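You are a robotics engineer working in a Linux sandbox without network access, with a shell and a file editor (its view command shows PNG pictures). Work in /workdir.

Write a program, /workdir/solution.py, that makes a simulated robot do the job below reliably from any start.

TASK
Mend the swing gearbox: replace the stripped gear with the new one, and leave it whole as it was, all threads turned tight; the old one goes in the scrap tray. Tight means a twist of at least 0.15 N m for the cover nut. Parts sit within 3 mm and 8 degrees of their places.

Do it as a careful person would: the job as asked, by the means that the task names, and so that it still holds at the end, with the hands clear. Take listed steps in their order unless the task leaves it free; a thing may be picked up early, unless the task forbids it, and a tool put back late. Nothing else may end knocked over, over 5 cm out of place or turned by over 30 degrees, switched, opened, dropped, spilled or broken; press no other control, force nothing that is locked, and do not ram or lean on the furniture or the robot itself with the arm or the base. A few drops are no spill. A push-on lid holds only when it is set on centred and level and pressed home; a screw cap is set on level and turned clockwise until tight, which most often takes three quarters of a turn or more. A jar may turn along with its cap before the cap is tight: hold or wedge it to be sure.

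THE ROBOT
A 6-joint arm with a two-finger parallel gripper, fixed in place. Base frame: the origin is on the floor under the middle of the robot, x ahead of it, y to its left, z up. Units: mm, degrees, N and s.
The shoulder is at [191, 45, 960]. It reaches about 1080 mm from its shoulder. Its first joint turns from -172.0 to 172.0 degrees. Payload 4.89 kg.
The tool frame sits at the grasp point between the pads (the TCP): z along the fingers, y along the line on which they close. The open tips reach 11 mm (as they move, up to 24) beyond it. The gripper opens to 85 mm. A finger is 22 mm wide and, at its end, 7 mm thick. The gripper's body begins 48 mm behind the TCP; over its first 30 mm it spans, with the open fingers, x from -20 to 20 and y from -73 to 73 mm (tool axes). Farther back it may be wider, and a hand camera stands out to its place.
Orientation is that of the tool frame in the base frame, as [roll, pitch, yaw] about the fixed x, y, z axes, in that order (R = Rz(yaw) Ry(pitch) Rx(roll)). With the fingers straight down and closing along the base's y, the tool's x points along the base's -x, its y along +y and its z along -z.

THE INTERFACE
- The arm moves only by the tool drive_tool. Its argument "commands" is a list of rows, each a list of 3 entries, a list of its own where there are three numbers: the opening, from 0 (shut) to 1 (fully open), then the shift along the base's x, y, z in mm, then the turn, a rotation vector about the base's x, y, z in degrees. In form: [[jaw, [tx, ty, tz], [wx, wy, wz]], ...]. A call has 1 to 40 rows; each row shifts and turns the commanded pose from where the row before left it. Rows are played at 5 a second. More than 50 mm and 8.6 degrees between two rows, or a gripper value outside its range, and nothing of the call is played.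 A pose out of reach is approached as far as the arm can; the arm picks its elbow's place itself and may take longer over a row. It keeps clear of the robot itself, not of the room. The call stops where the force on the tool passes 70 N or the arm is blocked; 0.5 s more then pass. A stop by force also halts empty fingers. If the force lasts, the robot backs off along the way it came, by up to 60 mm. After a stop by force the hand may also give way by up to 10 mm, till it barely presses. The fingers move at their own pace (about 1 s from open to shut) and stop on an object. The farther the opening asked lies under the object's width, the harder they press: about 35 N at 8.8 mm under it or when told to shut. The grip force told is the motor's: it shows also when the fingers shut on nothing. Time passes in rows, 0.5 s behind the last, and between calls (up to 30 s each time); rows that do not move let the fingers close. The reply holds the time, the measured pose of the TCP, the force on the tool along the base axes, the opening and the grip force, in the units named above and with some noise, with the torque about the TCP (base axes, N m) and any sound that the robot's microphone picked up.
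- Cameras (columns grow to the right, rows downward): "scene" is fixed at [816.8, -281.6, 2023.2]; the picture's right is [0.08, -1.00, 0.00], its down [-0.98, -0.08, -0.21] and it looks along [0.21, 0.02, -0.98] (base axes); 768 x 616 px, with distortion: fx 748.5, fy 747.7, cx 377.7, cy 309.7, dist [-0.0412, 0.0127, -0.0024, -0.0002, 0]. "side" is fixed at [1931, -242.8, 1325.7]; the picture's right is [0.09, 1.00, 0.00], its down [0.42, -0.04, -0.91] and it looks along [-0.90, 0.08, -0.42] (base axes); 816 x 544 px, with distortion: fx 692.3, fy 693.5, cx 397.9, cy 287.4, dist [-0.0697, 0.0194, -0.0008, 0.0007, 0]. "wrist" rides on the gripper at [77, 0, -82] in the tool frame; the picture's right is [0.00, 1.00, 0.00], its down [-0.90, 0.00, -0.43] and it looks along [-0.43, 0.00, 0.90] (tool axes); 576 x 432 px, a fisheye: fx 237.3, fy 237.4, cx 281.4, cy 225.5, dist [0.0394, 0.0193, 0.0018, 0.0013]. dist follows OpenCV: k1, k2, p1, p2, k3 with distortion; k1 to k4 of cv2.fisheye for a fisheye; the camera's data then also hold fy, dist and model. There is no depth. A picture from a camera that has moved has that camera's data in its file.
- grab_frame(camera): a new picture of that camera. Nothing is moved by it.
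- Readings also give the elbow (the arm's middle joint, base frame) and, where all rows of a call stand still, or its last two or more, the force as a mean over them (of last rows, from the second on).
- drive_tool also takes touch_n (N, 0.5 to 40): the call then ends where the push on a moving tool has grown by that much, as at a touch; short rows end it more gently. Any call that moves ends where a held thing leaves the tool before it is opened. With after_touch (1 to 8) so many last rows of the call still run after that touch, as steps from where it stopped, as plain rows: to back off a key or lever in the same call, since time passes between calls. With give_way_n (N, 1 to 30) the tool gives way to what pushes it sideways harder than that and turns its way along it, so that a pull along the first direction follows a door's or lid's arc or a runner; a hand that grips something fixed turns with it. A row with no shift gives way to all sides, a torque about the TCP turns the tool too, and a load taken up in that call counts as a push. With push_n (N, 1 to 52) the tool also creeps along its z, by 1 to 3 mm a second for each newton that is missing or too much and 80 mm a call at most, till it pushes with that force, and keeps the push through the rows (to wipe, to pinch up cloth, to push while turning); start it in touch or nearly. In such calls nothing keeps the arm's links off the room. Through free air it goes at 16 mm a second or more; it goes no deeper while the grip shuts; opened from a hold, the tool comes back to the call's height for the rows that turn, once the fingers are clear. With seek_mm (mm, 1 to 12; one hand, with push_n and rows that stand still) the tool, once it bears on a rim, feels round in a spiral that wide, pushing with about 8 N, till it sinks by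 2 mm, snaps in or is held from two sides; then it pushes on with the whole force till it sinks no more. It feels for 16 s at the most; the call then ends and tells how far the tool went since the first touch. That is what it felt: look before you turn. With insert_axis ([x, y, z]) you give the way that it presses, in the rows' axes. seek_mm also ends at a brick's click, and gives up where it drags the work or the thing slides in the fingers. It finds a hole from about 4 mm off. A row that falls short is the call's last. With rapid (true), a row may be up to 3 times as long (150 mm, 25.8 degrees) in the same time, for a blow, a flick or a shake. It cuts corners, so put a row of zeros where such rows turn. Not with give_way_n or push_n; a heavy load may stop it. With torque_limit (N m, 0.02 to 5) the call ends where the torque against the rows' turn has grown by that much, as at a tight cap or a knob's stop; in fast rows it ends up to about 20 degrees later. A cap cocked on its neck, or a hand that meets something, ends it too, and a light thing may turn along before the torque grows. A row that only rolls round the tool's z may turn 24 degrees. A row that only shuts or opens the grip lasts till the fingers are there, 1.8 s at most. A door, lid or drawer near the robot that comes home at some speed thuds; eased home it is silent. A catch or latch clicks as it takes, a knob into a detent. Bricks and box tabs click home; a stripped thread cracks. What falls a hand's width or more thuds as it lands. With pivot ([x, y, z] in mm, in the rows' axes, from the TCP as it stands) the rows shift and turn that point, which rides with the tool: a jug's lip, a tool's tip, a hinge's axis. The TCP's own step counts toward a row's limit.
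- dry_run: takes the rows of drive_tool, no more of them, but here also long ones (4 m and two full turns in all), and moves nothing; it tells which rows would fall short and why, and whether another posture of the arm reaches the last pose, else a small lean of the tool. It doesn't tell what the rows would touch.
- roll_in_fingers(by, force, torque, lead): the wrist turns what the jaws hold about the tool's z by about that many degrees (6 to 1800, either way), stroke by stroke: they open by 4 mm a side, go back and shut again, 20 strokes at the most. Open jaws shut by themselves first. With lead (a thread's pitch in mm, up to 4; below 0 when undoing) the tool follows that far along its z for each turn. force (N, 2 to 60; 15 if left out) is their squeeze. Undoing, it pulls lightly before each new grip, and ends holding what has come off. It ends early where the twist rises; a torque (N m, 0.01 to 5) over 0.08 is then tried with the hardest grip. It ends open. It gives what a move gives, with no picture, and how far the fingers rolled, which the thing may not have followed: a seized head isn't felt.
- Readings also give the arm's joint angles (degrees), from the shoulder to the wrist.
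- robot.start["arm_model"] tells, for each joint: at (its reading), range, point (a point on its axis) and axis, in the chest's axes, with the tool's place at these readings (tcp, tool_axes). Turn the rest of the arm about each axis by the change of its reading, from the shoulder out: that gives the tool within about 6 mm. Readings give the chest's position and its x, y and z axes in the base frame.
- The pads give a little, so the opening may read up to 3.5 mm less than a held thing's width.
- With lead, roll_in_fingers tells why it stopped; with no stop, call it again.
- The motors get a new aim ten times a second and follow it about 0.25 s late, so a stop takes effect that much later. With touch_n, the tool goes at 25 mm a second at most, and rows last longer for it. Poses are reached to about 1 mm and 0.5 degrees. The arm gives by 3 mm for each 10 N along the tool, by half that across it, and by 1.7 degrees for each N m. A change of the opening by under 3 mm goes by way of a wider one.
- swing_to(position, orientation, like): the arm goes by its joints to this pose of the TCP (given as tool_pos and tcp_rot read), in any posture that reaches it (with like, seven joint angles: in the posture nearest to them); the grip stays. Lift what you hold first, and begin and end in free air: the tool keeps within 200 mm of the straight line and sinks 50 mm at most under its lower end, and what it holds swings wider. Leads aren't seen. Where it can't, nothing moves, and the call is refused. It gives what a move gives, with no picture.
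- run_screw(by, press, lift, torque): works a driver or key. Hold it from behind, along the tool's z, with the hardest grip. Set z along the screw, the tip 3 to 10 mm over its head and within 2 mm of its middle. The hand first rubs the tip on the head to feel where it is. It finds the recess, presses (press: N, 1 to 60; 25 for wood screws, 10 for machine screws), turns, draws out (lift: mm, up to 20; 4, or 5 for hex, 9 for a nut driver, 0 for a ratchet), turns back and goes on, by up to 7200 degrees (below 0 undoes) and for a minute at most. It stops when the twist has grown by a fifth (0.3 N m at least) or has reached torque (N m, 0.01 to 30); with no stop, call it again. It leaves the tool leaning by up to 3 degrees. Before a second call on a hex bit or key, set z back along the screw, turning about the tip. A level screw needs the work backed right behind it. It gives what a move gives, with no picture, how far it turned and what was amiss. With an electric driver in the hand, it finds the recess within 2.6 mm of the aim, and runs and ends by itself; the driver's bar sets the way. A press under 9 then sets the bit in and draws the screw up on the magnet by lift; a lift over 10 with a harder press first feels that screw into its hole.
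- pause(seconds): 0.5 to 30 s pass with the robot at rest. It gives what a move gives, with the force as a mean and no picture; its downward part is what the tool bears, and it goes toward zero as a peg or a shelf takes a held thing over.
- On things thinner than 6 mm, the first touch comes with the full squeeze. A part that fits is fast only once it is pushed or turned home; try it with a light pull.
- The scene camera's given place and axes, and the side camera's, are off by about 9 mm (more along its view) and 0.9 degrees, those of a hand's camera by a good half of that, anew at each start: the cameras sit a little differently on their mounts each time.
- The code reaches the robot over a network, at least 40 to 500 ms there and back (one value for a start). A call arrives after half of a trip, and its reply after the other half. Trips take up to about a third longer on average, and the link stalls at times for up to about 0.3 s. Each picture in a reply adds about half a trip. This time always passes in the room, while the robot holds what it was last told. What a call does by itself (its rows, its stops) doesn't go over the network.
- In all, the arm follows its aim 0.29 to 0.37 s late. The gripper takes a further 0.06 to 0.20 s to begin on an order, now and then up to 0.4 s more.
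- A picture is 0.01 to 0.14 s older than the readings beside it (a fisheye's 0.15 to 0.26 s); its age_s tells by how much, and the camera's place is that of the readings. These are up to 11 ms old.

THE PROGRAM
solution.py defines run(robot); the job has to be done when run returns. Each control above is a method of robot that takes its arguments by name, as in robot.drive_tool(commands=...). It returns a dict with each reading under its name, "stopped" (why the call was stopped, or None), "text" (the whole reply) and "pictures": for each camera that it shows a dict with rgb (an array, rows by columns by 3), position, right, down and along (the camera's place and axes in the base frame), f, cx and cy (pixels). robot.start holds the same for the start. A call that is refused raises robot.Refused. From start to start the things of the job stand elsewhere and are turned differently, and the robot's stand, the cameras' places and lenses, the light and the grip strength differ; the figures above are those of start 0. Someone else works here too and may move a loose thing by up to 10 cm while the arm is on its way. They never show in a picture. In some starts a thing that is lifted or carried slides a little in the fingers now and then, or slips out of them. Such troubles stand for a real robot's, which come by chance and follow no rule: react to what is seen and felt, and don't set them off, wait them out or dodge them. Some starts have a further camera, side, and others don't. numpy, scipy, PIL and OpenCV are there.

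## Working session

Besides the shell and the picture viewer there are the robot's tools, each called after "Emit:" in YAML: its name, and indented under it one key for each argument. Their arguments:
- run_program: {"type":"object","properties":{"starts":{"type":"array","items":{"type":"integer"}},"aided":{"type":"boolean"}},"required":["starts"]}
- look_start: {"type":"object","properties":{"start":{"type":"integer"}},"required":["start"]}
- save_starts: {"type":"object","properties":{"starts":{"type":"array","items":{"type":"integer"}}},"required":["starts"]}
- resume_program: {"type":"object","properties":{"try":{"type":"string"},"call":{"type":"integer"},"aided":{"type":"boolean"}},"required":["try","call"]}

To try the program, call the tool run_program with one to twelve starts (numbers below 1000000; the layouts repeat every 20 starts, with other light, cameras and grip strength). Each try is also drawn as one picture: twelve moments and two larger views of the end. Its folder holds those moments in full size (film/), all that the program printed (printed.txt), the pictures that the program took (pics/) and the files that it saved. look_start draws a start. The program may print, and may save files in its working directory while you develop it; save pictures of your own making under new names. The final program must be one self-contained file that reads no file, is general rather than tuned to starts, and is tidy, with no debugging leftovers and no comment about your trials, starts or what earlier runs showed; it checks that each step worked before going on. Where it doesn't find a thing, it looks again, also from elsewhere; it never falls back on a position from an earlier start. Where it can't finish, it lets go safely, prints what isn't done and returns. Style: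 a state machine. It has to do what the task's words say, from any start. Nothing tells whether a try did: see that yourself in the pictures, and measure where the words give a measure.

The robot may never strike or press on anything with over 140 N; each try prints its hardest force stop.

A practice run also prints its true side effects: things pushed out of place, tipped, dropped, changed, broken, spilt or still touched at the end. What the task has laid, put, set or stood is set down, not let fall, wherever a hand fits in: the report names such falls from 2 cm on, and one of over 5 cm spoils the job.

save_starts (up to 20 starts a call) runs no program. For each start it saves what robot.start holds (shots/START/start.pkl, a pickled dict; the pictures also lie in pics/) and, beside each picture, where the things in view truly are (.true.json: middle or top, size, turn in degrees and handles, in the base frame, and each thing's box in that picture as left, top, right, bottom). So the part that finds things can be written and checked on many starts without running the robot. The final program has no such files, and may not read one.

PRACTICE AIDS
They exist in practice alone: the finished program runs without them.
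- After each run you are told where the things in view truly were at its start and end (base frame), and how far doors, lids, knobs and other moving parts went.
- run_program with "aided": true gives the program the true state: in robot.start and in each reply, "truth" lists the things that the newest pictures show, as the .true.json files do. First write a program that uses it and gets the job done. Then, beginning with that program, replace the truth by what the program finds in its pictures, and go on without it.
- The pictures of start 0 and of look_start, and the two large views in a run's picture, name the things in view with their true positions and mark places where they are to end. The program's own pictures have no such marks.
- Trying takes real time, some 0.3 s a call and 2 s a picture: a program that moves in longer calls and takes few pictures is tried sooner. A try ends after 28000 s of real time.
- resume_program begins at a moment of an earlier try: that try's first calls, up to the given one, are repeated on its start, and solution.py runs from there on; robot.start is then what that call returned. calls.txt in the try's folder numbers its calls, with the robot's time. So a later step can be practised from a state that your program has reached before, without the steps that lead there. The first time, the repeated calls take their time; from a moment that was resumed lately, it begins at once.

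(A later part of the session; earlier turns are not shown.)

```bash
cd /workdir; cat src/d_bench.py
```

```text
# ---------------------------------------------------------------- the arm

class Slipped(Exception):
    """The held part has left the fingers."""


class Blocked(Exception):
    """The hand met something on a way that should have been free."""


class Failed(Exception):
    """The job cannot go on."""


class Arm:
    """Moves the tool to poses in the base frame and watches over what it holds."""
    STILL = [0, 0, 0], [0, 0, 0]

    def __init__(self, robot):
        self.robot = robot
        self.chest = shift(*robot.start['chest position'])
        self.chest[:3, :3] = np.transpose(robot.start['chest axes'])
        self.mount = np.zeros(6)
        self.held = 0               # the width of what it holds
        self.told = ''              # the text of the last reply
        self.read(robot.start)
        self.held_at = self.pose[:3, 3]
        self.came_from = self.pose
        self.jaw = min(self.opening, 85)

    def read(self, reply):
        self.pose = shift(*reply['tool_pos'])
        self.pose[:3, :3] = Rotation.from_euler('xyz', reply['tcp_rot'], degrees=True).as_matrix()
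        self.aim = self.pose
        self.opening, self.told = reply['opening'], reply.get('text', '')
        if self.held:
            self.take(self.held)
        return reply

    def take(self, width):
        """Makes sure that the fingers hold something of this width, now and after every move."""
        if not self.grips(width):
            self.held = 0
            raise Slipped
        self.held, self.held_at = width, self.pose[:3, 3]

    def grips(self, width):
        return abs(self.opening - width) < 3.5

    def posture(self, tool):
        """For a pose: the first and the last joint's angle, the reach left over, and the middles
        of the three wrist joints."""
        tool = inverse(self.chest) @ tool
        wrist = tool[:3, 3] - 242 * tool[:3, 2]
        x, y, _ = wrist - (60, 0, 0)
        first = np.arctan2(y, x) - np.arcsin(134 / max(np.hypot(x, y), 134))
        side = np.array([-np.sin(first), np.cos(first), 0])
        inner = wrist - 100 * unit(np.cross(tool[:3, 2], side))
        spare = 817 - np.linalg.norm(inner - 134 * side - (60, 0, 0))
        return (np.degrees(first), wrap(np.degrees(first) + 180 - heading_of(tool)), spare,
                apply(self.chest, [wrist, inner, inner - 134 * side]))

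    def reaches(self, tool, headroom=0):
        """Whether the pose is within the joints' ranges, and neither too far nor too near the body."""
        first, last, spare, _ = self.posture(raised(tool, headroom))
        lean = 180 - tilt_of(tool)
        return abs(first) < 160 and abs(last) < 160 - 0.3 * lean and 3 < spare < min(580, 620 - 3 * lean)

    def way(self, start, goal, shares):
        """Poses between two, turning the way round that the last joint allows."""
        (first, last, *_), (first2, last2, *_) = self.posture(start), self.posture(goal)
        swing = (first2 - first) - (last2 - last)
        rest = turn_of(turn(z=-swing) @ goal @ inverse(start))
        return [at(turn(z=swing * share) @ turn(*rest * share) @ start, (start + share * (goal - start))[:3, 3])
                for share in shares]

    def drive(self, rows, **options):
        return self.read(self.robot.drive_tool(commands=[[self.jaw / 85, *row] for row in rows], **options))

    def move(self, goal, speed=120, rest=0, **options):
        """Goes straight to the goal. Tells whether it got there."""
        start = self.came_from = at(self.pose, self.aim[:3, 3])
        angle = 20 * angle_between(*self.way(start, goal, [0, 0.05]))
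        count = max(np.linalg.norm((goal - start)[:3, 3]) / (speed / 5), angle / (5 if self.held else 6.5), 1)
        if 'touch_n' in options:
            shares = np.linspace(0, 1, int(np.ceil(count)) + 1)
        else:
            shares = np.linspace(0, 1, int(np.ceil(1.1 * count)) + 1)
            shares -= 0.3 * np.sin(2 * np.pi * shares) / (2 * np.pi)
        poses = self.way(start, goal, shares)
        rows = [((b - a)[:3, 3].tolist(), turn_of(b @ inverse(a)).tolist()) for a, b in zip(poses, poses[1:])]
        rows += [self.STILL] * rest
        for first in range(0, len(rows), 40):
            if self.drive(rows[first:first + 40], **options)['stopped']:
                return False
        miss = np.linalg.norm((goal - self.pose)[:3, 3])
        if miss < 6:
            self.aim = at(goal, (0.7 * goal + 0.3 * self.pose)[:3, 3])
        return miss < 15 and angle_between(goal, self.pose) < 6

    def go(self, goal, speed=120, rest=0):
        if not self.move(goal, speed, rest):
            raise Blocked

    def touch(self, goal, speed, force):
        """Goes gently towards the goal. Tells whether it met something on the way."""
        return not self.move(goal, speed, touch_n=force) and 'force on the tool' in self.told

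    def set_jaw(self, opening):
        self.held, self.jaw = 0, opening
        self.drive([self.STILL])

    def press(self, force, **options):
        self.drive([self.STILL] * (3 if options else 8), push_n=force, **options)

    def roll(self, **options):
        """Turns what stands between the fingers, stroke by stroke. Tells why it stopped."""
        self.held = 0
        reply = self.read(self.robot.roll_in_fingers(**options))
        self.jaw = min(self.opening, 85)
        return reply['stopped'] or ''

    def look(self):
        picture = self.robot.grab_frame(camera='wrist')['pictures']['wrist']
        return View(picture, self.mount, [(hand_shape(self.opening), self.pose)])


# ---------------------------------------------------------------- the workplace

class Bench:
    """A map of the bench around the gearbox: where it is bare, and where clutter or its edge is."""
    HALF, PITCH, CLUTTER_HEIGHT = 330, 3, 45

    def __init__(self, views, centre, known):
        self.centre = centre
        votes = sights = 0
        for view in views:
            plan = Plan(view, centre, self.HALF, self.PITCH)
            seen = plan.seen.ravel() & (np.linalg.norm(plan.points - view.eye, axis=1) < 1.9 * (view.eye - centre)[2])
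            for shape, pose in known:
                seen &= ~shape.hides(pose, plan.points + 0.5 * UP, view.eye)
            seen = seen.reshape(plan.seen.shape)
            votes, sights = votes + (self.plain(plan) & seen), sights + seen
        beside = np.min([shape.distance(pose, plan.points) for shape, pose in known], axis=0).reshape(seen.shape) < 12
        bare = (((votes >= 0.7 * sights) & (votes >= 2)) | beside).astype(np.uint8)
        _, patches, sizes, _ = cv2.connectedComponentsWithStats(1 - bare)
        bare[sizes[patches, cv2.CC_STAT_AREA] < 25] = 1
        _, regions = cv2.connectedComponents(cv2.morphologyEx(bare, cv2.MORPH_OPEN, np.ones((5, 5))), connectivity=4)
        bare = (regions == regions[tuple(np.array(bare.shape) // 2)]).astype(np.uint8)
        bare[[0, -1]] = bare[:, [0, -1]] = 0
        inside, outside = (cv2.distanceTransform(mask, cv2.DIST_L2, 5) for mask in (bare, 1 - bare))
        self.margins = (inside - outside) * self.PITCH

    @staticmethod
    def plain(plan):
        """The cells that show an even, light grey."""
        warm, cool, light = plan.hues.transpose(2, 0, 1)
        rough = cv2.morphologyEx(light, cv2.MORPH_GRADIENT, np.ones((3, 3)))
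        return (np.abs(warm) < 0.1) & (np.abs(cool) < 0.1) & (light > -0.6) & (rough < 0.12)

    def margin(self, points):
        """The level distance from each point to the nearest clutter or edge."""
        index = np.rint((points[..., :2] - self.centre[:2] + self.HALF) / self.PITCH).astype(int)
        index = index.clip(0, len(self.margins) - 1)
        return self.margins[index[..., 0], index[..., 1]]

    def distance(self, points):
        return np.maximum(self.margin(points), points[..., 2] - self.centre[2] - self.CLUTTER_HEIGHT)


class Workplace:
    """Where the things are, and where that leaves room for the hand and for parts."""
    LEANS = 0, -7, -13, -19, -25
    FREE_AHEAD = 185            # beyond this x in the gearbox's frame the hand nears the tall leaflet

    def __init__(self, arm, gearbox):
        self.arm, self.gearbox = arm, gearbox
        self.level = gearbox[2, 3]
        self.places = {part: self.seat(part) for part in (KNOB, NUT, COVER, SPINDLE, OLD_GEAR)}
        self.bench = None
        self.lost = {}          # for a thing without a place, the spot where it was last
        self.doubted = []       # poses in which a thing was believed to be, and was not
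        self.taken = []         # (shape, pose) where a part could not be set down
        self.barred = []        # poses that the tool could not get to

    def seat(self, part):
        return self.gearbox @ seat_of(part)

    def is_seated(self, part):
        return part in self.places and np.array_equal(self.places[part], self.seat(part))

    def is_on_seat_axis(self, part, pose):
        return apart(pose, self.seat(part)) < 3 and tilt_of(pose) < 12 and pose[2, 3] > self.level + 30

    def is_parked(self, part):
        return tilt_of(self.places[part]) < 12 and self.places[part][2, 3] < self.level + 12

    def is_in_tray(self, part):
        middle = apply(self.places[part], part.shape.middle)
        return TRAY in self.places and TRAY.shape.distance(self.places[TRAY], (*middle[:2], self.level + 10)) < -8

    def forget(self, thing):
        self.lost[thing] = apply(self.places.pop(thing), thing.shape.middle)

    def doubt(self, thing):
        self.doubted.append(self.places[thing])
        self.forget(thing)

    def things(self, but=None):
        return ([(shape, self.gearbox @ place) for shape, place in FIXTURES]
                + [(TRAY_BODY if part is TRAY else part.shape, pose)
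                   for part, pose in self.places.items() if part is not but])

    def support(self, part, pose):
        """The height of what lies under the part."""
        middle = apply(pose, part.shape.middle)
        below = middle - np.arange(0, middle[2] - self.level, 0.5)[:, None] * UP
        solid = np.any([shape.distance(place, below) < 0 for shape, place in self.things(part)], axis=0)
        return below[solid.argmax(), 2] + 0.25 if solid.any() else self.level

    def sight(self, thing, views, spot, half, tilts):
        """The score and pose of the best sighting around the spot. A part that can have fallen
        is also looked for in the housing, on the cover and at its seat."""
        found = [(0, self.gearbox)]
        if views:
            areas = [(spot, half, 0, tilts)]
            over_gearbox = apply(self.gearbox, (25, 0, 0))
            if len(tilts) > 1 and np.linalg.norm((over_gearbox - spot)[:2]) < half + 30:
                areas += [(over_gearbox, 40, 42, range(0, 126, 25)), (over_gearbox, 40, 72, tilts)]
                found.append(self.sight_at_seat(thing, views[0]))
            for centre, half, height, tilts in areas:
                attitudes = [self.gearbox @ pose for pose in attitudes_of(thing, tilts, height)]
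                found += sightings(views, thing, np.r_[centre[:2], self.level + height + 12], half, attitudes, self.support)
        return max(((score - 0.15 * sum(apart(pose, wrong) < 6 and pose[:3, 2] @ wrong[:3, 2] > 0.9
                                        for wrong in self.doubted), pose) for score, pose in found), key=first_of)

    def sight_at_seat(self, part, view):
        """The score and pose of the part on its seat's axis, at whatever height it shows."""
        seat = self.seat(part)
        plan = Plan(view, apply(seat, part.shape.middle), part.shape.radius + 50)
        _, pose = plan.best_shift(part, seat, grid([0], [0], np.arange(-2, part.entry + 4)))
        score, pose = fit(plan, part, pose, (0.5, 0.5, 3, 0, 0, 0))
        rise = (pose - seat)[2, 3]
        return score, seat if rise < part.play else raised(seat, rise)

    def sight_again(self, thing, view):
        """The score and pose of a thing close to its known place."""
        pose = self.places[thing]
        if self.is_on_seat_axis(thing, pose):
            return self.sight_at_seat(thing, view)
        plan = Plan(view, apply(pose, thing.shape.middle), thing.shape.radius + 50)
        _, pose = plan.best_shift(thing, pose, grid(span(12, 1.5), span(12, 1.5), [0]))
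        return fit(plan, thing, pose, (5, 5, 0, 0, 0, 0 if thing.is_round and abs(pose[2, 2]) > 0.99 else 8))

    def clearance(self, points, but=None):
        return np.min([shape.distance(pose, points).min(-1) for shape, pose in self.things(but)], axis=0)

    def rate(self, tools, part, width, opening):
        """How much room the hand has at each pose, with minus infinity where it cannot be."""
        scores = np.full(len(tools), -np.inf)
        points = hand_points(opening, width)
        fit_for = [k for k, tool in enumerate(tools) if apply(tool, points)[:, 2].min() > self.level + 1.4
                   and self.arm.reaches(tool) and self.arm.reaches(tool, HOVER)]
        if fit_for:
            hand = np.array([apply(tools[k], points) for k in fit_for])
            joints = np.array([self.arm.posture(tools[k])[3] for k in fit_for])
            dots = np.vstack([apply(pose, shape.dots) for shape, pose in self.things(part)])
            dots = dots[((dots > hand.min((0, 1)) - 14) & (dots < hand.max((0, 1)) + 14)).all(1)]
            known = np.min([self.clearance(hand, part), self.clearance(joints, part) - 60,
                            [hand_shape(opening).distance(tools[k], dots).min(initial=14) for k in fit_for]], axis=0)
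            clutter = self.bench.distance(hand).min(1)
            along = [apply(inverse(self.gearbox), p)[..., 0].max(1) for p in (hand, joints)]
            ahead = np.maximum(along[0], along[1] + 45 - 0.3 * (joints[:, 0, 2] - self.level - 160)) - self.FREE_AHEAD
            low = self.level + 165 - joints[..., 2].min(1)
            rating = known + 0.4 * np.minimum(clutter, 12) - 0.6 * ahead.clip(0) - 0.1 * low.clip(0)
            scores[fit_for] = np.where((known > -1.5) & (low < 60), rating + 3 * np.minimum(known - 4, 0), -np.inf)
        for k, bad in itertools.product(fit_for, self.barred):
            scores[k] -= 15 * (apart(tools[k], bad) < 10 and angle_between(tools[k], bad) < 14)
        return scores

    def plan_grasp(self, part, for_tray):
        """The best grip on the part. It leans only where the part's place or the tray's calls for it,
        and it keeps the part turned as it was if there is room."""
        pose = self.places[part]
        if self.is_on_seat_axis(part, pose):
            tool = self.plan_seating(part, inverse(grasp_of(part)))
            return None if tool is None else Grip(raised(tool, (pose - self.seat(part))[2, 3]), part.width, part.opening)
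        if tilt_of(pose) > 12:
            return self.plan_rescue(part, pose)
        turns = span(180, 15) if part.is_round else (0, 180)
        leans = [lean for lean in self.LEANS
                 if for_tray and self.plan_tray(part, inverse(grasp_of(part, lean=lean))) is not None] or [0]
        choices = grid(turns, self.LEANS)
        tools = [pose @ grasp_of(part, 180 + by, lean) for by, lean in choices]
        scores = self.rate(tools, part, part.width, part.opening) - np.abs(choices) @ (0.03, 0.3)
        scores += 40 * np.isin(choices[:, 1], leans) + (choices == 0) @ (4, 10)
        return Grip(tools[scores.argmax()], part.width, part.opening) if scores.max() > -np.inf else None

    def plan_rescue(self, part, pose):
        """The grip on a part that has toppled which lets the hand turn it most nearly upright."""
        turns = [0]
        if part.is_round:
            pose = pose @ turn(z=np.degrees(np.arctan2(-pose[2, 1], -pose[2, 0])))
            turns = span(180, 20) if tilt_of(pose) > 170 else span(20, 20)
        pitch = np.degrees(np.arctan2(-pose[2, 0], pose[2, 2]))
        best = -np.inf, None
        for (heading, sign), lean in itertools.product(((0, 1), (180, -1)), (-34, -27, -15, 0, 15, 30)):
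            for grasp, width, safety in pinches_of(part, heading, lean + sign * pitch):
                hold, opening = inverse(grasp), min(width + 16, 85)
                tool_lean, rest = lean_to_stand(part, hold)
                down = pointing_down(0, tool_lean)
                fall = max(bottom_of(part, down @ hold) - apply(down, hand_points(opening, width))[:, 2].min(), -1)
                worth = 1.5 * safety + 25 * (rest == 0) - 1.5 * fall - 0.25 * tilt_of(down @ hold) - 0.05 * abs(tool_lean)
                if worth + 19 > best[0]:
                    tools = [pose @ turn(z=by) @ grasp for by in turns]
                    scores = worth + self.rate(tools, part, width, opening) - [30 * abs(tool[2, 1]) for tool in tools]
                    best = max(best, (scores.max(), Grip(tools[scores.argmax()], width, opening, False)), key=first_of)
        return best[1]

    def plan_drag(self, part):
        """The tool's pose with the shut fingers on top of the part, and the shift towards more room."""
        dots = apply(self.places[part], part.shape.dots)
        top = np.r_[dots[dots[:, 2] > dots[:, 2].max() - 3, :2].mean(0), dots[:, 2].max()]
        tools = [backed(at(self.gearbox, top) @ pointing_down(*attitude), tip_reach(0))
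                 for attitude in grid(span(180, 30), (0, -15, 15))]
        scores = self.rate(tools, part, 0, 0)
        ways = np.array([apply(turn(z=bearing), (35, 0, 0)) for bearing in range(0, 360, 20)])
        outlines = dots * (1, 1, 0) + (dots[:, 2].min() + 20) * UP + ways[:, None]
        room = np.minimum(self.clearance(outlines, part), 50) + np.minimum(self.bench.margin(outlines).min(1), 20)
        return (tools[scores.argmax()], ways[room.argmax()]) if scores.max() > -np.inf else None

    def plan_seating(self, part, hold):
        """The tool's pose with the held part at its seat, the camera over the motor if it can be."""
        tool = self.seat(part) @ inverse(hold)
        x, _, z = (inverse(hold) - grasp_of(part))[:3, 3] if not part.is_round else (
            apart(inverse(hold), shift()), 0, (inverse(hold) - grasp_of(part))[2, 3])
        if abs(x) > 6 or not -3 < z < 9 or tilt_of(tool) < 174:
            return None
        for by in yaw_of(self.gearbox) - heading_of(tool) + np.array([180, 0]) if part.is_round else [0]:
            tool = self.seat(part) @ turn(z=by) @ inverse(hold)
            if self.arm.reaches(tool, HOVER):
                return tool
        return None

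    def plan_set_down(self, part, hold, spot, width, opening):
        """The best pose of the tool with the held part come to rest on the spot, and its rating.
        There has to be room for the next grasp as well."""
        tool_lean, rest = lean_to_stand(part, hold)
        headings = 180 + (span(180, 15) if part.is_round or abs(tool_lean) > 30 else np.array([0, 180]))
        tools, retakes = [], []
        for heading in headings:
            tool = at(self.gearbox, spot) @ pointing_down(heading, tool_lean)
            lowest = min(bottom_of(part, tool @ hold), apply(tool, hand_points(opening, width))[:, 2].min() - 1.5)
            tools.append(shift(*(spot - apply(tool @ hold, part.shape.middle))[:2], spot[2] - lowest) @ tool)
            retake = pointing_down(heading + 180 * (rest < 0), -30) if rest else pointing_down(180)
            retakes.append(raised(at(self.gearbox, spot) @ retake, 35))
        scores = self.rate(tools, part, width, opening) - 0.05 * np.abs(headings - 180) * (abs(tool_lean) < 30)
        if rest:
            scores = np.minimum(scores, self.rate(retakes, part, part.width, part.opening))
        return scores.max(), tools[scores.argmax()]

    def plan_tray(self, part, hold):
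        if lean_to_stand(part, hold)[0] > 10 or lean_to_stand(part, hold)[1]:
            return None
        score, tool = self.plan_set_down(part, hold, self.places[TRAY][:3, 3] + TRAY_FLOOR * UP, part.width, part.opening)
        return tool if score > -np.inf else None

    def plan_parking(self, part, hold, width, opening):
        """The tool's pose with the held part on a bare spot near the gearbox, where it can be
        taken again from straight above. The best spot for the cover is kept free for it."""
        others = self.things(part) + self.taken
        if part is not COVER and self.is_seated(COVER):
            cover_hold = inverse(grasp_of(COVER))
            tool = self.plan_parking(COVER, cover_hold, COVER.width, COVER.opening)
            if tool is not None:
                others.append((COVER.shape, tool @ cover_hold))
        spots = [self.gearbox @ shift(x, y) for x, y in grid(span(200, 8), span(200, 8))]
        spots = [spot for spot in spots if self.arm.reaches(spot @ pointing_down(180), 100)]
        outline = (part.shape.wire[::8, :3] - part.shape.middle) * (1, 1, 0) + 3 * UP
        outlines = np.array([apply(spot, outline) for spot in spots])
        margin = self.bench.margin(outlines).min(1)
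        room = np.min([shape.distance(pose, outlines).min(1) for shape, pose in others], axis=0)
        far = np.linalg.norm(outlines.mean(1) - apply(self.gearbox, (20, 0, 0)), axis=1)
        scores = np.minimum(margin, 26) + np.minimum(room, 32) - 0.06 * far
        best = -np.inf, None
        for index in [k for k in np.argsort(-scores) if margin[k] > 6 and room[k] > 6][:120]:
            if scores[index] + 19 > best[0]:
                score, tool = self.plan_set_down(part, hold, spots[index][:3, 3], width, opening)
                best = max(best, (score + scores[index], tool), key=first_of)
        return best[1]

    def plan_lookouts(self, spot):
        """Two poses of the hand from which its camera sees the spot."""
        x, y, _ = apply(inverse(self.gearbox), spot)
        lookouts = [self.gearbox @ shift(share * min(x + 15, self.FREE_AHEAD - 60), share * y, 145) @ pointing_down(heading)
                    for share in (1, 0.8, 0.5) for heading in (180, 135 if y > -40 else 225)]
        return [lookout for lookout in lookouts if self.arm.reaches(lookout)][:2]

    def plan_close_looks(self, thing, pose):
        """Two poses of the hand just over the thing, from which its camera sees it from two sides."""
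        middle, top = apply(pose, thing.shape.middle), apply(pose, thing.shape.dots)[:, 2].max()
        headings = span(180, 30)
        for rise in range(40, 140, 20):
            tools = [at(self.gearbox, (*middle[:2], top + rise)) @ pointing_down(180 + by) for by in headings]
            room = self.rate(tools, thing, 40, 40)
            lines = np.array([np.linspace(middle, apply(tool, CAMERA), 25)[3:] for tool in tools])
            sight = np.minimum(self.clearance(lines, thing), self.bench.distance(lines).min(1))
            scores = np.where(room > 12, sight.clip(-10, 10) - 0.04 * np.abs(headings), -np.inf)
            others = np.where(np.abs(wrap(headings - headings[scores.argmax()])) >= 60, scores, -np.inf)
            if others.max() > -np.inf:
                return [tools[others.argmax()], tools[scores.argmax()]]
        return self.plan_lookouts(middle)

    def plan_travel(self, start, goal, points):
        """Poses on the way to the goal. Where the direct way would swing the wrist out of reach,
        the hand does its turning upright, over the gearbox."""
        ends = self.plan_leg(start, goal, points)
        if all(-3 < self.arm.posture(pose)[2] < 620 - 3 * (180 - tilt_of(pose))
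               for pose in self.arm.way(*ends, np.linspace(0.1, 0.9, 9))):
            return ends
        hubs = [at(pointing_down(heading_of(pose)), apply(self.gearbox, (20, 0, 160))) for pose in (start, goal)]
        return self.plan_leg(start, hubs[0], points) + self.plan_leg(hubs[1], goal, points)

    def plan_leg(self, start, goal, points):
        """Poses over the start and over the goal, no higher than these points of the hand and its
        load need to pass between them."""
        height = min(start[2, 3], goal[2, 3])
        shares = np.linspace(0, 1, 4 + int(apart(start, goal) / 12 + angle_between(start, goal) / 8))[1:]
        while True:
            ends = [raised(pose, max(height - pose[2, 3], 0)) for pose in (start, goal)]
            way = self.arm.way(*ends, shares)
            swept = np.vstack([apply(pose, points) for pose in way])
            joints = np.vstack([self.arm.posture(pose)[3] for pose in way])
            if height > self.level + 190 or min(self.clearance(swept) - 9, self.bench.distance(swept).min() - 3,
                                                self.clearance(joints) - 60, joints[:, 2].min() - self.level - 120,
                                                swept[:, 2].min() - self.level - 9) > 0:
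                return ends
            height += 6
```

```bash
cd /workdir; sed -n 1,420p src/f_job.py
```

```text
# ---------------------------------------------------------------- the job

BENCH, SCRAP, SEAT = 'on the bench', 'in the scrap tray', 'at its seat'
STEPS = [(KNOB, BENCH), (NUT, BENCH), (COVER, BENCH), (SPINDLE, BENCH), (OLD_GEAR, SCRAP),
         (NEW_GEAR, SEAT), (SPINDLE, SEAT), (COVER, SEAT), (NUT, SEAT), (KNOB, SEAT)]

# The hand over the gearbox while surveying: x, y, z, heading, lean, roll.
SURVEY = [(20, -30, 240, 180, 0, 0), (30, 0, 155, 180, 0, 20), (20, 0, 165, 135, -20, 0), (20, -30, 200, 90, 0, 0),
          (30, 0, 155, 180, 0, -20), (20, 0, 155, 225, 20, 0), (20, 10, 155, 270, 0, 0), (30, 0, 145, 180, 0, 0)]
# The spots in the gearbox's frame over which the hand looks for a lost thing.
LOOKOUTS = [(20, -100), (20, 100), (130, -70), (130, 90), (-90, -100), (-90, 120), (20, 200), (20, 0)]
SEEN = 0.43                     # the least score of a sighting that is believed at once
FAINT = 0.28                    # the least that is worth a closer look, or a try if nothing is better
NUT_TORQUE = 0.18
MOST_TRIES = 24


class Job:
    """The state machine. Each state is a method that returns the next state."""

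    def __init__(self, robot):
        self.robot, self.arm = robot, Arm(robot)
        self.work = None
        self.steps = list(STEPS)
        self.tries = 0              # spent on the present step
        self.grip = None
        self.hold = None            # the held part's pose in the tool frame
        self.misfits = 0            # how often the part did not go where this hold should take it
        self.target = None          # the tool's pose for the next grasp or set-down
        self.bound = None           # where the held part is going now
        self.rounds = 0             # of turning that the nut may still take to run down its thread

    @property
    def part(self):
        return self.steps[0][0]

    @property
    def goal(self):
        return self.steps[0][1]

    def run(self):
        state = self.find_gearbox
        while state:
            try:
                state = state()
            except Slipped:
                print(f'The {self.part.name} slipped.')
                state = self.recover
            except Blocked:
                print('The hand did not get through.')
                state = self.back_off
            except (Failed, self.robot.Refused) as trouble:
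                print(f'Stopping: {trouble}.')
                state = self.give_up

    def count_try(self, weight=1):
        self.tries += weight
        if self.tries > MOST_TRIES:
            raise Failed('too many tries')

    # ---- finding the way about

    def find_gearbox(self):
        """Spots the gearbox from afar and makes sure of it from above."""
        arm = self.arm
        travel_height = max(arm.pose[2, 3], BENCH_GUESS + 300)
        for pictures, level in self.distant_looks(travel_height):
            centre = np.r_[apply(arm.chest, (350, 0, 0))[:2], level]
            spotted = [spot_gearbox(View(picture), centre, 1000, 2) for picture in pictures]
            for score, guess in sorted(spotted, key=first_of, reverse=True):
                if score < 0.25:
                    break
                above = guess @ shift(*SURVEY[0][:3]) @ pointing_down(180)
                arm.move(at(arm.pose, (*arm.pose[:2, 3], travel_height)), speed=170)
                if arm.move(at(above, (*above[:2, 3], travel_height)), speed=170):
                    arm.go(above, rest=2)
                score, guess = spot_gearbox(arm.look(), guess[:3, 3], 200, 1.5)
                if score > SEEN:
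                    self.work = Workplace(arm, guess)
                    return self.survey
        raise Failed('the gearbox was not found')

    def distant_looks(self, height):
        """Pictures to search, each time with a guess of the bench's height."""
        pictures = self.robot.start['pictures']
        yield [pictures['scene']], BENCH_GUESS
        yield [picture for camera, picture in pictures.items() if camera != 'scene'], BENCH_GUESS
        for bearing in (-70, 0, 70):
            lookout = self.arm.chest @ turn(z=bearing) @ shift(560) @ pointing_down(180, -15)
            self.arm.move(at(lookout, (*lookout[:2, 3], height + 40)), speed=170, rest=2)
            fresh = [self.robot.grab_frame(camera=camera)['pictures'][camera] for camera in ('scene', 'wrist')]
            for level in BENCH_GUESS + np.array([0, 70, -70]):
                yield fresh, level

    def survey(self):
        """Calibrates the hand camera, measures the gearbox and maps the bench."""
        arm, guess = self.arm, self.work.gearbox
        views = []
        for x, y, z, *attitude in SURVEY:
            tool = guess @ shift(x, y, z + 2 * self.tries) @ pointing_down(*attitude)
            if abs(arm.posture(tool)[1]) > 165:
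                tool = tool @ turn(z=180)
            arm.move(tool, speed=150, rest=2)
            views.append(arm.look())
        self.count_try(5)
        mount = calibrate(views, guess[:3, 3] + 5 * UP)
        if mount is None:
            return self.survey
        arm.mount = mount
        for view in views:
            view.remount(mount)
        score, gearbox = measure_gearbox(views, guess)
        work = self.work = Workplace(arm, gearbox)
        if score < 0.6:
            return self.survey
        for thing in TRAY, NEW_GEAR:
            for first in 0, 3, 6:
                score, pose = work.sight(thing, views[first:] + views[:first], apply(gearbox, (30, 0, 0)), 250, [0])
                if score > SEEN + 0.1:
                    work.places[thing] = pose
                    break
        work.bench = Bench(views, gearbox[:3, 3], work.things())
        self.tries = 0
        return self.approach

    def search(self, thing):
        """Looks for a thing, standing or toppled: where it was last, then all round the gearbox.
        What shows from high up is made sure of from close by."""
        work = self.work
        spots = [apply(work.gearbox, (x, y, 0)) for x, y in LOOKOUTS]
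        if thing in work.lost:
            spots.insert(0, work.lost[thing])
        best = 0, None
        for spot in spots:
            views = self.look_from(work.plan_lookouts(spot))
            score, pose = work.sight(thing, views, spot, 150, thing.rests)
            if score > FAINT:
                views = self.look_from(work.plan_close_looks(thing, pose)) + views[:1]
                best = max(best, work.sight(thing, views, apply(pose, thing.shape.middle), 30, thing.rests), key=first_of)
            if best[0] > SEEN + 0.1:
                break
        if best[0] < FAINT:
            raise Failed(f'the {thing.name} was not found')
        work.places[thing] = best[1]

    def look_from(self, lookouts):
        views = []
        self.arm.jaw = 40
        for lookout in lookouts:
            self.travel(lookout)
            views.append(self.look())
        return views

    def confirm(self, thing):
        """Looks whether a thing is where it is thought to be, and measures it anew."""
        work = self.work
        score, pose = work.sight_again(thing, self.look())
        if score > SEEN - 0.12 * (tilt_of(pose) > 12):
            work.places[thing] = pose
        else:
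            print(f'The {thing.name} is not seen where it was.')
            work.forget(thing)
        return thing in work.places

    def look(self):
        view = self.arm.look()
        if self.arm.held:
            view.blinds.append((self.part.shape, self.arm.pose @ self.hold))
        return view

    def travel(self, goal):
        """Goes up, across and down, no higher than is needed."""
        arm = self.arm
        openings = round(arm.opening), round(arm.held or arm.jaw)
        points = hand_points(max(openings), min(openings))
        if arm.held:
            points = np.vstack([points, apply(self.hold, self.part.shape.wire[::4, :3])])
        speed = 90 if arm.held else 150
        if apart(arm.pose, goal) > 4 or angle_between(arm.pose, goal) > 4:
            for pose in self.work.plan_travel(arm.pose, goal, points):
                if np.abs(pose - arm.pose).max() > 1 and not np.allclose(pose, goal):
                    arm.go(pose, speed)
        arm.go(goal, speed, rest=2)

    # ---- taking a part

    def approach(self):
        """Brings the open hand over the part, until the part is seen right under it."""
        self.count_try()
        part, work = self.part, self.work
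        self.target = self.bound = None
        was_known = part in work.places
        for thing in [TRAY, part] if self.goal == SCRAP else [part]:
            if thing not in work.places:
                self.search(thing)
        expected = work.places[part]
        self.grip = work.plan_grasp(part, self.goal == SCRAP)
        if self.grip is None:
            return self.next_step if self.goal == SCRAP and work.is_in_tray(part) else self.drag
        self.target, self.arm.jaw = self.grip.tool, self.grip.opening
        self.travel(backed(self.target, HOVER))
        if not self.confirm(part):
            if was_known:
                return self.approach
            work.places[part] = expected
        self.target = work.places[part] @ inverse(expected) @ self.grip.tool
        return self.approach if apart(self.target, self.grip.tool) > 5 else self.grasp

    def grasp(self):
        part, arm, work = self.part, self.arm, self.work
        place = work.places[part]
        arm.go(backed(self.target, HOVER - 6), speed=40)
        arm.touch(self.target, 20, 6)
        if np.linalg.norm((self.target - arm.pose)[:3, 3]) > 4:
            work.forget(part)
            raise Blocked
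        arm.set_jaw(0)
        if not arm.grips(self.grip.width):
            print(f'The fingers missed the {part.name}.')
            arm.set_jaw(self.grip.opening)
            work.doubt(part)
            return self.back_off
        arm.take(self.grip.width)
        work.doubted.clear()
        self.hold, self.misfits = inverse(self.target) @ place, 0
        self.hold[[0, 2], 3] = (inverse(arm.pose) @ place)[[0, 2], 3]
        if part is NUT and work.is_on_seat_axis(NUT, place):
            return self.tighten if self.rounds else self.unscrew
        return self.lift

    def drag(self):
        """Draws a part that the fingers cannot get round into the open, by pressing on its top."""
        part, arm, work = self.part, self.arm, self.work
        plan = work.plan_drag(part)
        if plan is None:
            raise Failed(f'the hand cannot get at the {part.name}')
        self.target, way = plan
        arm.set_jaw(0)
        self.travel(raised(self.target, 20))
        work.forget(part)
        if arm.touch(raised(self.target, -6), 10, 3):
            arm.drive([((way / 12).tolist(), [0, 0, 0])] * 12, push_n=4)
        arm.go(raised(arm.pose, HOVER), speed=40)
        return self.approach

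    def unscrew(self):
        """Turns the nut back for one round of strokes, after which the hand takes it afresh."""
        if 'come off' not in self.arm.roll(by=-1800, force=60, lead=-1):
            return self.release
        self.arm.set_jaw(0)
        self.arm.take(NUT.width)
        self.hold = inverse(grasp_of(NUT))
        return self.lift

    def lift(self):
        """Draws the part straight up until it is clear."""
        part, arm, work = self.part, self.arm, self.work
        start, place = arm.pose, work.places[part]
        rise = part.entry + 6 if place[2, 3] > work.level + 30 else 10
        if not arm.move(raised(start, rise), speed=12, touch_n=30):
            print(f'The {part.name} does not come free.')
            arm.move(start, speed=12, touch_n=10)
            return self.release
        work.forget(part)
        arm.go(raised(arm.aim, 6), speed=40, rest=2)
        self.measure_hold()
        return self.carry

    def measure_hold(self):
        """Corrects the hold if the part is clearly seen to have slid in the fingers."""
        part, arm = self.part, self.arm
        pose = arm.pose @ self.hold
        plan = Plan(arm.look(), apply(pose, part.shape.middle), part.shape.radius + 30, 0.5)
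        as_before, _ = plan.best_shift(part, pose, grid([0], [0], span(0.5, 0.5)))
        score, pose = plan.best_shift(part, pose, grid([0], [0], np.arange(-14, 3, 0.5)))
        if score > max(as_before + 0.1, 0.3):
            self.hold = inverse(arm.pose) @ pose

    # ---- putting it in its place

    def carry(self):
        """Takes the part over its goal, or over a spot on the bench if this hold does not serve the goal."""
        self.count_try()
        part, work = self.part, self.work
        self.bound, self.target = self.goal, None
        if self.bound == SEAT and self.misfits < 2:
            self.target = work.plan_seating(part, self.hold)
        elif self.bound == SCRAP and self.misfits < 2 and TRAY in work.places:
            self.target = work.plan_tray(part, self.hold)
        if self.target is None:
            self.bound, self.target = BENCH, work.plan_parking(part, self.hold, self.grip.width, self.grip.opening)
        if self.target is None:
            raise Failed(f'there is no room for the {part.name}')
        self.travel(raised(self.target, part.entry + 14 if self.bound == SEAT else 36))
        if self.bound == SCRAP:
            expected = work.places[TRAY]
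            if not self.confirm(TRAY) or apart(expected, work.places[TRAY]) > 6:
                return self.carry
        goal = self.target @ self.hold
        self.measure_hold()
        self.target = shift(*(goal - self.target @ self.hold)[:3, 3]) @ self.target
        return self.insert if self.bound == SEAT else self.set_down

    def set_down(self):
        """Lowers the part until it touches. No touch, or one at the wrong height, sends it elsewhere."""
        part, arm, work = self.part, self.arm, self.work
        goal = self.target @ self.hold
        is_sure = self.grip.is_upright and not self.misfits
        leeway = 3.5 if is_sure else 8 + 6 * self.misfits
        touched = arm.touch(raised(self.target, -leeway - 4.5), 11, 3)
        self.measure_hold()
        place = arm.pose @ self.hold
        if not touched or abs((place - goal)[2, 3]) > leeway:
            print(f'The {part.name} cannot stand there.')
            self.misfits += 1
            work.taken.append((part.shape, goal))
            arm.go(raised(self.target, 36), speed=40)
            return self.carry
        standing = settle(part, place, work.support(part, place))
        if is_sure and standing is not None:
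            work.places[part] = standing
        else:
            work.lost[part] = apply(place, part.shape.middle)
        return self.release

    def height_over_seat(self):
        return (self.arm.pose @ self.hold - self.work.seat(self.part))[2, 3]

    def insert(self):
        """Lowers the part onto its seat, feeling for the way in where it bears too early. Once it
        is well down its post it can be let go, and the picture taken then tells if it is home."""
        part, arm = self.part, self.arm
        enough = part.play + NUT_STANDOFF * (part is NUT)
        arm.go(raised(self.target, part.entry + 4), speed=30)
        arm.touch(raised(self.target, -4), 8, 3)
        told = arm.told
        for feel in {}, dict(seek_mm=4, insert_axis=[0, 0, -1]), dict(seek_mm=6, insert_axis=[0, 0, -1]):
            arm.press(12 if part is KNOB else 8, **feel)
            told += arm.told
            self.measure_hold()
            if self.height_over_seat() < enough:
                break
        is_down = self.height_over_seat() < max(enough, part.entry - 12) and apart(arm.pose, self.target) < 4
        if is_down and (part is not KNOB or 'snap' in told or self.misfits):
            self.work.places[part] = self.work.seat(part)
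            return self.start_thread if part is NUT else self.release
        print(f'The {part.name} did not go in.')
        self.misfits += 1
        arm.go(raised(arm.pose, part.entry + 14 - self.height_over_seat()), speed=20)
        return self.carry

    def start_thread(self):
        self.arm.drive([([0, 0, 0], [0, 0, -20])] * 6, push_n=5, torque_limit=0.15)
        self.rounds = 5
        return self.tighten

    def tighten(self):
        """Turns the nut on for one round of strokes, after which the hand takes it afresh."""
        is_tight = 'twist' in self.arm.roll(by=1800, force=60, lead=1, torque=NUT_TORQUE)
        self.rounds = 0 if is_tight else self.rounds - 1
        self.bound = SEAT if is_tight else None
        return self.release

    def release(self):
        arm = self.arm
        arm.set_jaw(self.grip.opening)
        arm.go(backed(arm.pose, HOVER), speed=40, rest=2)
        if angle_between(arm.pose, self.target) > 10:
            self.travel(backed(self.target, HOVER))
        return self.verify if self.bound == self.goal else self.approach

    def verify(self):
        """Goes on to the next step only if the part is seen where this one wants it."""
        part, work = self.part, self.work
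        if part not in work.places or not self.confirm(part):
            self.search(part)
        has_arrived = {BENCH: work.is_parked, SCRAP: work.is_in_tray, SEAT: work.is_seated}[self.goal]
        return self.next_step if has_arrived(part) else self.approach

    def next_step(self):
        print(f'The {self.part.name} is {self.goal}.')
        self.steps.pop(0)
        self.tries = 0
        return self.approach if self.steps else self.finish

    # ---- trouble and the end

    def recover(self):
        """Goes after a part that has left the fingers, or puts down one that has shifted in them."""
        arm, work = self.arm, self.work
        arm.set_jaw(0)
        work.places.pop(self.part, None)
        self.rounds = 0
        if arm.opening > 4:
            arm.take(arm.opening)
            self.misfits = 2
            return self.carry
        work.lost[self.part] = (arm.held_at + arm.pose[:3, 3]) / 2
        return self.approach

    def back_off(self):
        """Draws the hand back, and counts against the pose that it did not get to."""
        self.count_try()
        arm, work = self.arm, self.work
        came_from = arm.came_from
        if not arm.move(raised(arm.pose, HOVER) if arm.held else backed(arm.pose, HOVER), speed=40):
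            arm.move(came_from, speed=40)
        if work is None:
            return self.find_gearbox
        if self.target is not None:
            work.barred.append(self.target)
        return self.carry if arm.held else self.approach

    def give_up(self):
        """Puts down what is held, lifts the hand clear and tells what is left undone."""
        arm, work = self.arm, self.work
        with contextlib.suppress(Slipped, Blocked, self.robot.Refused):
            if arm.held:
```

```bash
cd /workdir; sed -n '421,$p' src/f_job.py
```

```text
                tool = work.plan_parking(self.part, self.hold, self.grip.width, self.grip.opening)
                if tool is not None:
                    self.travel(raised(tool, 36))
                arm.move(raised(arm.pose, work.level - arm.pose[2, 3]), speed=12, touch_n=3)
        with contextlib.suppress(self.robot.Refused):
            arm.set_jaw(min(arm.opening + 16, 85))
            arm.move(raised(arm.pose, 70), speed=40, touch_n=20)
        for part, goal in self.steps:
            print(f'Not done: the {part.name} {goal}.')

    def finish(self):
        self.arm.move(raised(self.arm.pose, 70))
        print('The gearbox is mended.')


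def run(robot):
    Job(robot).run()
```

```bash
cd /workdir; ls; ls w; cat w/build.sh w/harness.py w/drops.py w/t21.py w/restore.py w/moved.py w/low.sh w/brief.sh; ls tries 2>/dev/null | tail -30
```

```text
pics
runs
shots
solution.py
src
start0
w
ba.py
ba0.py
brief.sh
build.sh
c.png
cal.py
cal2.py
cam.py
card.png
chk.py
col.py
crops.py
dims.py
dropfits.pkl
drops.py
dropset.py
ds.py
e1.py
e10.py
e11.py
e2.py
e3.py
e4.py
e5.py
e6.py
e7.py
e8.py
e9.py
f_job_old.txt
fits.pkl
harness.py
lg.sh
lib.py
low.sh
m.png
m2.png
mont.py
mounts.pkl
mounts2.pkl
moved.py
o1.py
pr.py
probe.py
prof.pkl
restore.py
scenes0.png
scenes1.png
shape.py
sub.py
t1.py
t10.py
t11.py
t12.py
t13.py
t14.py
t15.py
t16.py
t17.py
t18.py
t19.py
t2.py
t20.py
t21.py
t22.py
t3.py
t4.py
t4.txt
t5.py
t6.py
t7.py
t8.py
t9.py
tab.py
wser.py
yaws.py
#!/bin/bash
cd /workdir; cat src/*.py > solution.py
for f in "$@"; do cat w/$f.py >> solution.py; done
python -m py_compile solution.py && wc -l solution.py; rm -rf __pycache__


# ======== development harness
import builtins as _bi, pickle as _pk, time as _tm
np.set_printoptions(suppress=True,precision=1,linewidth=200)
_TN={KNOB:'swing knob',NUT:'cover nut',COVER:'gearbox cover',SPINDLE:'clutch spindle',OLD_GEAR:'stripped gear',NEW_GEAR:'new gear',TRAY:'scrap tray'}
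class _Robot:
    def __init__(s,r):
        s.r=r; s.start=r.start; s.Refused=r.Refused; s.f=open('log.txt','w'); s.job=None; s.truth={}; s.n=0; s.calls=0; s.state=''; s.last=r.start; s.take(r.start)
    def take(s,rep):
        tr=rep.get('truth',[])
        if isinstance(tr,dict): tr=tr.get('things',[])
        s.seen=[t['name'] for t in tr]
        for t in tr: s.truth[t['name']]=t
    def G(s,p):
        w=s.job and s.job.work
        return apply(inverse(w.gearbox),p) if w else np.array(p)
    def say(s,*a): s.f.write(' '.join(map(str,a))+'\n'); s.f.flush()
    def __getattr__(s,name):
        def call(**k):
            rep=getattr(s.r,name)(**k); s.calls+=1
            if name=='grab_frame':
                s.take(rep); s.n+=1; j=s.job
                d=dict(pic=rep['pictures'][k['camera']],tool=j.arm.pose,opening=j.arm.opening,truth=dict(s.truth),seen=s.seen,mount=j.arm.mount,G=j.work and j.work.gearbox,places={p.name:q for p,q in j.work.places.items()} if j.work else {},hold=j.hold,held=j.arm.held,part=j.steps and j.part.name,left=len(j.steps),grip=j.grip and vars(j.grip))
                _pk.dump(d,open(f'snap_{s.n:03d}_{s.state}.pkl','wb')); s.say('   ',s.calls,'SNAP',s.n); return rep
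            if 'tool_pos' not in rep: return rep
            s.last=rep
            extra=[l for l in rep['text'].split('\n') if l.split(':')[0] not in ('time','tool_pos','tcp_rot','force','wrist_torque','opening','grasp_force','joint angles','elbow','chest position','chest axes',"joints allow a turn about the tool's z of",'mean force')]
            R=np.eye(4); R[:3,:3]=Rotation.from_euler('xyz',rep['tcp_rot'],degrees=True).as_matrix()
            y=yaw_of(s.job.work.gearbox) if s.job.work else 0
            o={a:b for a,b in k.items() if a!='commands'}
            s.say('   ',s.calls,name[:5],len(k.get('commands',[])),o or '','t',rep['time'],'p',s.G(rep['tool_pos']),'h %.0f/%.0f'%(wrap(heading_of(R)-y),tilt_of(R@turn(x=180))),'F',rep['force'],'op',rep['opening'],'j7',rep['joint angles'][-1],[e[:95] for e in extra] or '')
            return rep
        return call
    def cmp(s,part,pose):
        t=s.truth.get(_TN[part]); o=f'{s.G(pose[:3,3])} tilt {tilt_of(pose):.1f}'
        if t: o+=f' err {s.G(apply(pose,part.shape.middle))-s.G(t["centre"])} truetilt {t["tilt"]}'+('' if _TN[part] in s.seen else ' (old)')
        return o
def run(robot):
    R=_Robot(robot); job=Job(R); R.job=job
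    def state(name):
        f=getattr(job,name)
        def g():
            R.state=name; R.say('==',name,job.steps and job.part.name,'try',job.tries,'cpu %.0f'%_tm.process_time()); return f()
        setattr(job,name,g)
    for n in _STATES:
        if hasattr(job,n): state(n)
    def after(obj,name,fn):
        f=getattr(obj,name)
        def g(*a,**k):
            r=f(*a,**k); fn(r,*a); return r
        setattr(obj,name,g)
    after(Workplace,'sight',lambda r,w,t,*a:R.say('  sight',t.name,'%.2f'%r[0],R.cmp(t,r[1])))
    after(Workplace,'sight_again',lambda r,w,t,*a:R.say('  again',t.name,'%.2f'%r[0],R.cmp(t,r[1])))
    after(Workplace,'plan_rescue',lambda r,w,t,p:R.say('  rescue',r and (R.G(r.tool[:3,3]),'lean %.0f'%tilt_of(r.tool@turn(x=180)),'in part',(inverse(p)@r.tool)[:3,3],r.width,lean_to_stand(t,inverse(r.tool)@p))))
    g=globals(); f0=g['fit']
    def fit2(*a,**k):
        r=f0(*a,**k); R.fit=r[0]; return r
    g['fit']=fit2
    after(job,'measure_hold',lambda r:R.say('  hold',(job.hold@grasp_of(job.part))[:3,3],R.cmp(job.part,job.arm.pose@job.hold)))
    def pr(*a): R.say('!!',*a); _bi.print(*a)
    g['print']=lambda *a: R.say('!!',*a) if a and str(a[0]).endswith(('bench.','seat.','tray.')) else pr(*a)
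    if '_dev' in g: g['_dev'](job,R)
    job.run(); print('time',R.last['time'],'cpu %.0f'%_tm.process_time(),'pics',R.n,'calls',R.calls)
_STATES='find_gearbox survey approach grasp drag unscrew lift carry set_down insert start_thread tighten release verify recover back_off give_up finish'.split()

def _dev(job,R):
    """Drops parts on purpose to practise the rescue."""
    rng=np.random.default_rng(int(abs(R.start['tool_pos'][0]*10))+int(R.start['pictures']['wrist']['rgb'].sum()%1000))
    todo={k for k in range(1,11) if rng.random()<_P}; real=job.carry
    def carry():
        part,arm,work=job.part,job.arm,job.work
        if len(job.steps) not in todo or not job.grip.is_upright or (part is COVER and rng.random()<.5): return real()
        todo.discard(len(job.steps))
        T=work.plan_parking(part,job.hold,job.grip.width,job.grip.opening)
        if rng.random()<.3:
            goal=raised(work.plan_seating(part,inverse(grasp_of(part))),part.entry+14) if job.goal==SEAT else raised(T,36)
            pts=np.vstack([hand_points(40,20),apply(job.hold,part.shape.dots)])
            a,b=work.plan_leg(arm.pose,goal,pts); arm.go(a); f=rng.uniform(0.1,1); arm.go(arm.way(a,b,[f])[0]); how='natural %.2f'%f
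        else:
            job.travel(raised(T,70)); lean=0 if part is COVER else rng.uniform(35,60)
            goal=raised(T,rng.uniform(10,35)); c=apply(goal@job.hold,part.shape.middle)
            for h in rng.permutation([0,45,-45,90,-90]):
                g=shift(*c)@turn(z=h)@turn(*(goal[:3,1]*lean))@shift(*-c)@goal
                if work.rate([g],part,job.grip.width,job.grip.opening)[0]>5 or not lean: break
            else: g=raised(T,85)
            arm.go(raised(g,50),rest=1); arm.go(g,rest=1); how='lean %.0f'%tilt_of(g@turn(x=180))
        R.say('!! DROP',part.name,how); arm.set_jaw(min(85,part.opening+10)); arm.go(raised(arm.pose,50),rest=3); raise Slipped
    job.carry=carry
_P=.45
# offline rescue planning on the recorded drops
from ds import *
class Rb: pass
by={q.name:q for q in TN}
def workplace(run):
    st=int(run.split('start')[1]); r=Rb(); r.start=load(f'/workdir/shots/{st%20}/start.pkl')
    src=run if glob.glob(f'/workdir/runs/{run}/snap_*survey.pkl') else f'017_start{st}'
    snaps=sorted(glob.glob(f'/workdir/runs/{src}/snap_*survey.pkl')); s=load(glob.glob(f'/workdir/runs/{src}/snap_{len(snaps)+2:03d}_*.pkl')[0])
    w=Workplace(Arm(r),s['G']); V=[View(x['pic'],s['mount'],[(hand_shape(x['opening']),x['tool'])]) for x in map(load,snaps[-8:])]
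    w.places={by[n]:q for n,q in s['places'].items()}; w.bench=Bench(V,s['G'][:3,3],w.things()); w.views=V; return w
def G(w,p): return apply(inverse(w.gearbox),p).round(0)
def lean(t): return tilt_of(t@turn(x=180))
if __name__=='__main__':
    W={}
    for n,name,P,places in load('dropfits.pkl'):
        if n not in W: W[n]=workplace(n)
        w=W[n]; part=by[name]; w.places={by[k]:q for k,q in places.items()}; w.places[part]=P; o=f'{n} {name[:8]} tilt {tilt_of(P):.0f} at {G(w,apply(P,part.shape.middle))}'
        for k in range(4):
            if tilt_of(w.places[part])<12: break
            t0=time.time(); g=w.plan_grasp(part,False); t1=time.time()
            if g is None: o+=' NO GRASP'; break
            hold=inverse(g.tool)@w.places[part]; del w.places[part]
            T=w.plan_parking(part,hold,g.width,g.opening); t2=time.time()
            o+=f'\n      grip w{g.width:.0f} lean {lean(g.tool):.0f} rate {w.rate([g.tool],part,g.width,g.opening)[0]:.0f} ({t1-t0:.0f}s)'
            if T is None: o+=' NO PARK'; break
            Q=T@hold; tl,rest=lean_to_stand(part,hold)
            o+=f' -> at {G(w,apply(Q,part.shape.middle))} tool lean {tl:.0f} h {wrap(heading_of(T)-yaw_of(w.gearbox)):.0f} part tilt {tilt_of(Q):.0f} rest {rest:.0f} fall {bottom_of(part,Q)-w.level:.1f} rate {w.rate([T],part,g.width,g.opening)[0]:.0f} ({t2-t1:.0f}s)'
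            mid=shift(*apply(Q,part.shape.middle)); Q=mid@turn(*unit(np.cross(Q[:3,2],UP))*(tilt_of(Q)-abs(rest)))@inverse(mid)@Q
            w.places[part]=raised(Q,w.level-bottom_of(part,Q))
        if '\n' in o or 'NO' in o: print(o,flush=True)

import glob as _gl, os as _os
def _restore(job,R,src,call=10**6):
    """Rebuilds what the job knew in the earlier try."""
    st=int(_os.path.basename(R.f.name and _os.getcwd()).split('start')[-1]) if isinstance(src,str) and len(src)==3 else None
    d=f'/workdir/runs/{src}_start{st}' if st is not None else f'/workdir/runs/{src}'
    snaps=sorted(_gl.glob(d+'/snap_*survey.pkl'))
    last=[int(l.split()[-1]) for l in open(d+'/log.txt') if 'SNAP' in l and int(l.split()[0])<=call+1][-1]
    s=_pk.load(open(_gl.glob(d+f'/snap_{max(last,len(snaps)+2):03d}_*.pkl')[0],'rb'))
    job.arm.mount=s['mount']; w=job.work=Workplace(job.arm,s['G']); by={q.name:q for q in _TN}
    S=[_pk.load(open(f,'rb')) for f in snaps[-8:]]; V=[View(x['pic'],s['mount'],[(hand_shape(x['opening']),x['tool'])]) for x in S]
    s0=_pk.load(open(_gl.glob(d+f'/snap_{len(snaps)+2:03d}_*.pkl')[0],'rb'))
    w.places={by[n]:q for n,q in s0['places'].items()}; w.bench=Bench(V,s['G'][:3,3],w.things())
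    w.places={by[n]:q for n,q in s['places'].items()}; job.hold=s['hold']; R.truth.update({k:v for k,v in s['truth'].items() if k not in R.truth})
    return s,by
from ds import *
for d in sorted(glob.glob('/workdir/runs/'+sys.argv[1]+'*')):
    last={}; prev=None
    for f in sorted(glob.glob(d+'/snap*')):
        s=load(f)
        for n,t in s['truth'].items():
            if n in TN.values() or 'centre' not in t: continue
            c=np.array(t['centre'])
            if n in last and np.linalg.norm(c-last[n][0])>2.5: print(d[14:],n,'moved %.0f'%np.linalg.norm(c-last[n][0]),'between',last[n][1],os.path.basename(f)[5:-4],'G',apply(inverse(s['G']),last[n][0]).round(),t['size'])
            if n in s['seen'] or n not in last or np.linalg.norm(c-last[n][0])>2.5: last[n]=c,os.path.basename(f)[5:8]
#!/bin/bash
# low.sh runprefix : weak sightings, large errors and troubles of each run
for d in /workdir/runs/$1*; do echo "## $(basename $d) $(tail -1 $d/log.txt | cut -c1-60)"
python - $d/log.txt <<'P'
import sys,re
for l in open(sys.argv[1]):
    m=re.match(r'  (again|sight) ([a-z ]+) (-?[0-9.]+) .*?(?:err \[(.*?)\].*)?$',l.rstrip())
    if m:
        e=max(abs(float(x)) for x in m[4].split()[:2]) if m[4] else 0
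        if float(m[3])<.58 or e>1.7: print(l.rstrip()[:120])
    elif l.startswith('!!') and not re.search(r'bench\.|seat\.|tray\.|mended|time',l): print(l.rstrip())
P
done
#!/bin/bash
# brief.sh run from-pattern lines
sed -n "/$2/,\$p" /workdir/runs/$1/log.txt | grep -v "SNAP\|drive [0-9]*  t [^[]*\[[^]]*\][^[]*\[[^]]*\][^[]*$\|^== \(grasp\|lift\|release\|approach\|back_off\|recover\|carry\|verify\)\|  hold" | sed -E "s/ t [0-9.]+ p/ p/; s/stopped in row [0-9]+: the force on the tool changed.*/TOUCH/; s/ j7 \S+//; s/ +/ /g; s/\{'touch_n': ([0-9]+)\}/tn\1/" | cut -c1-${W:-170} | head -${3:-40}
```

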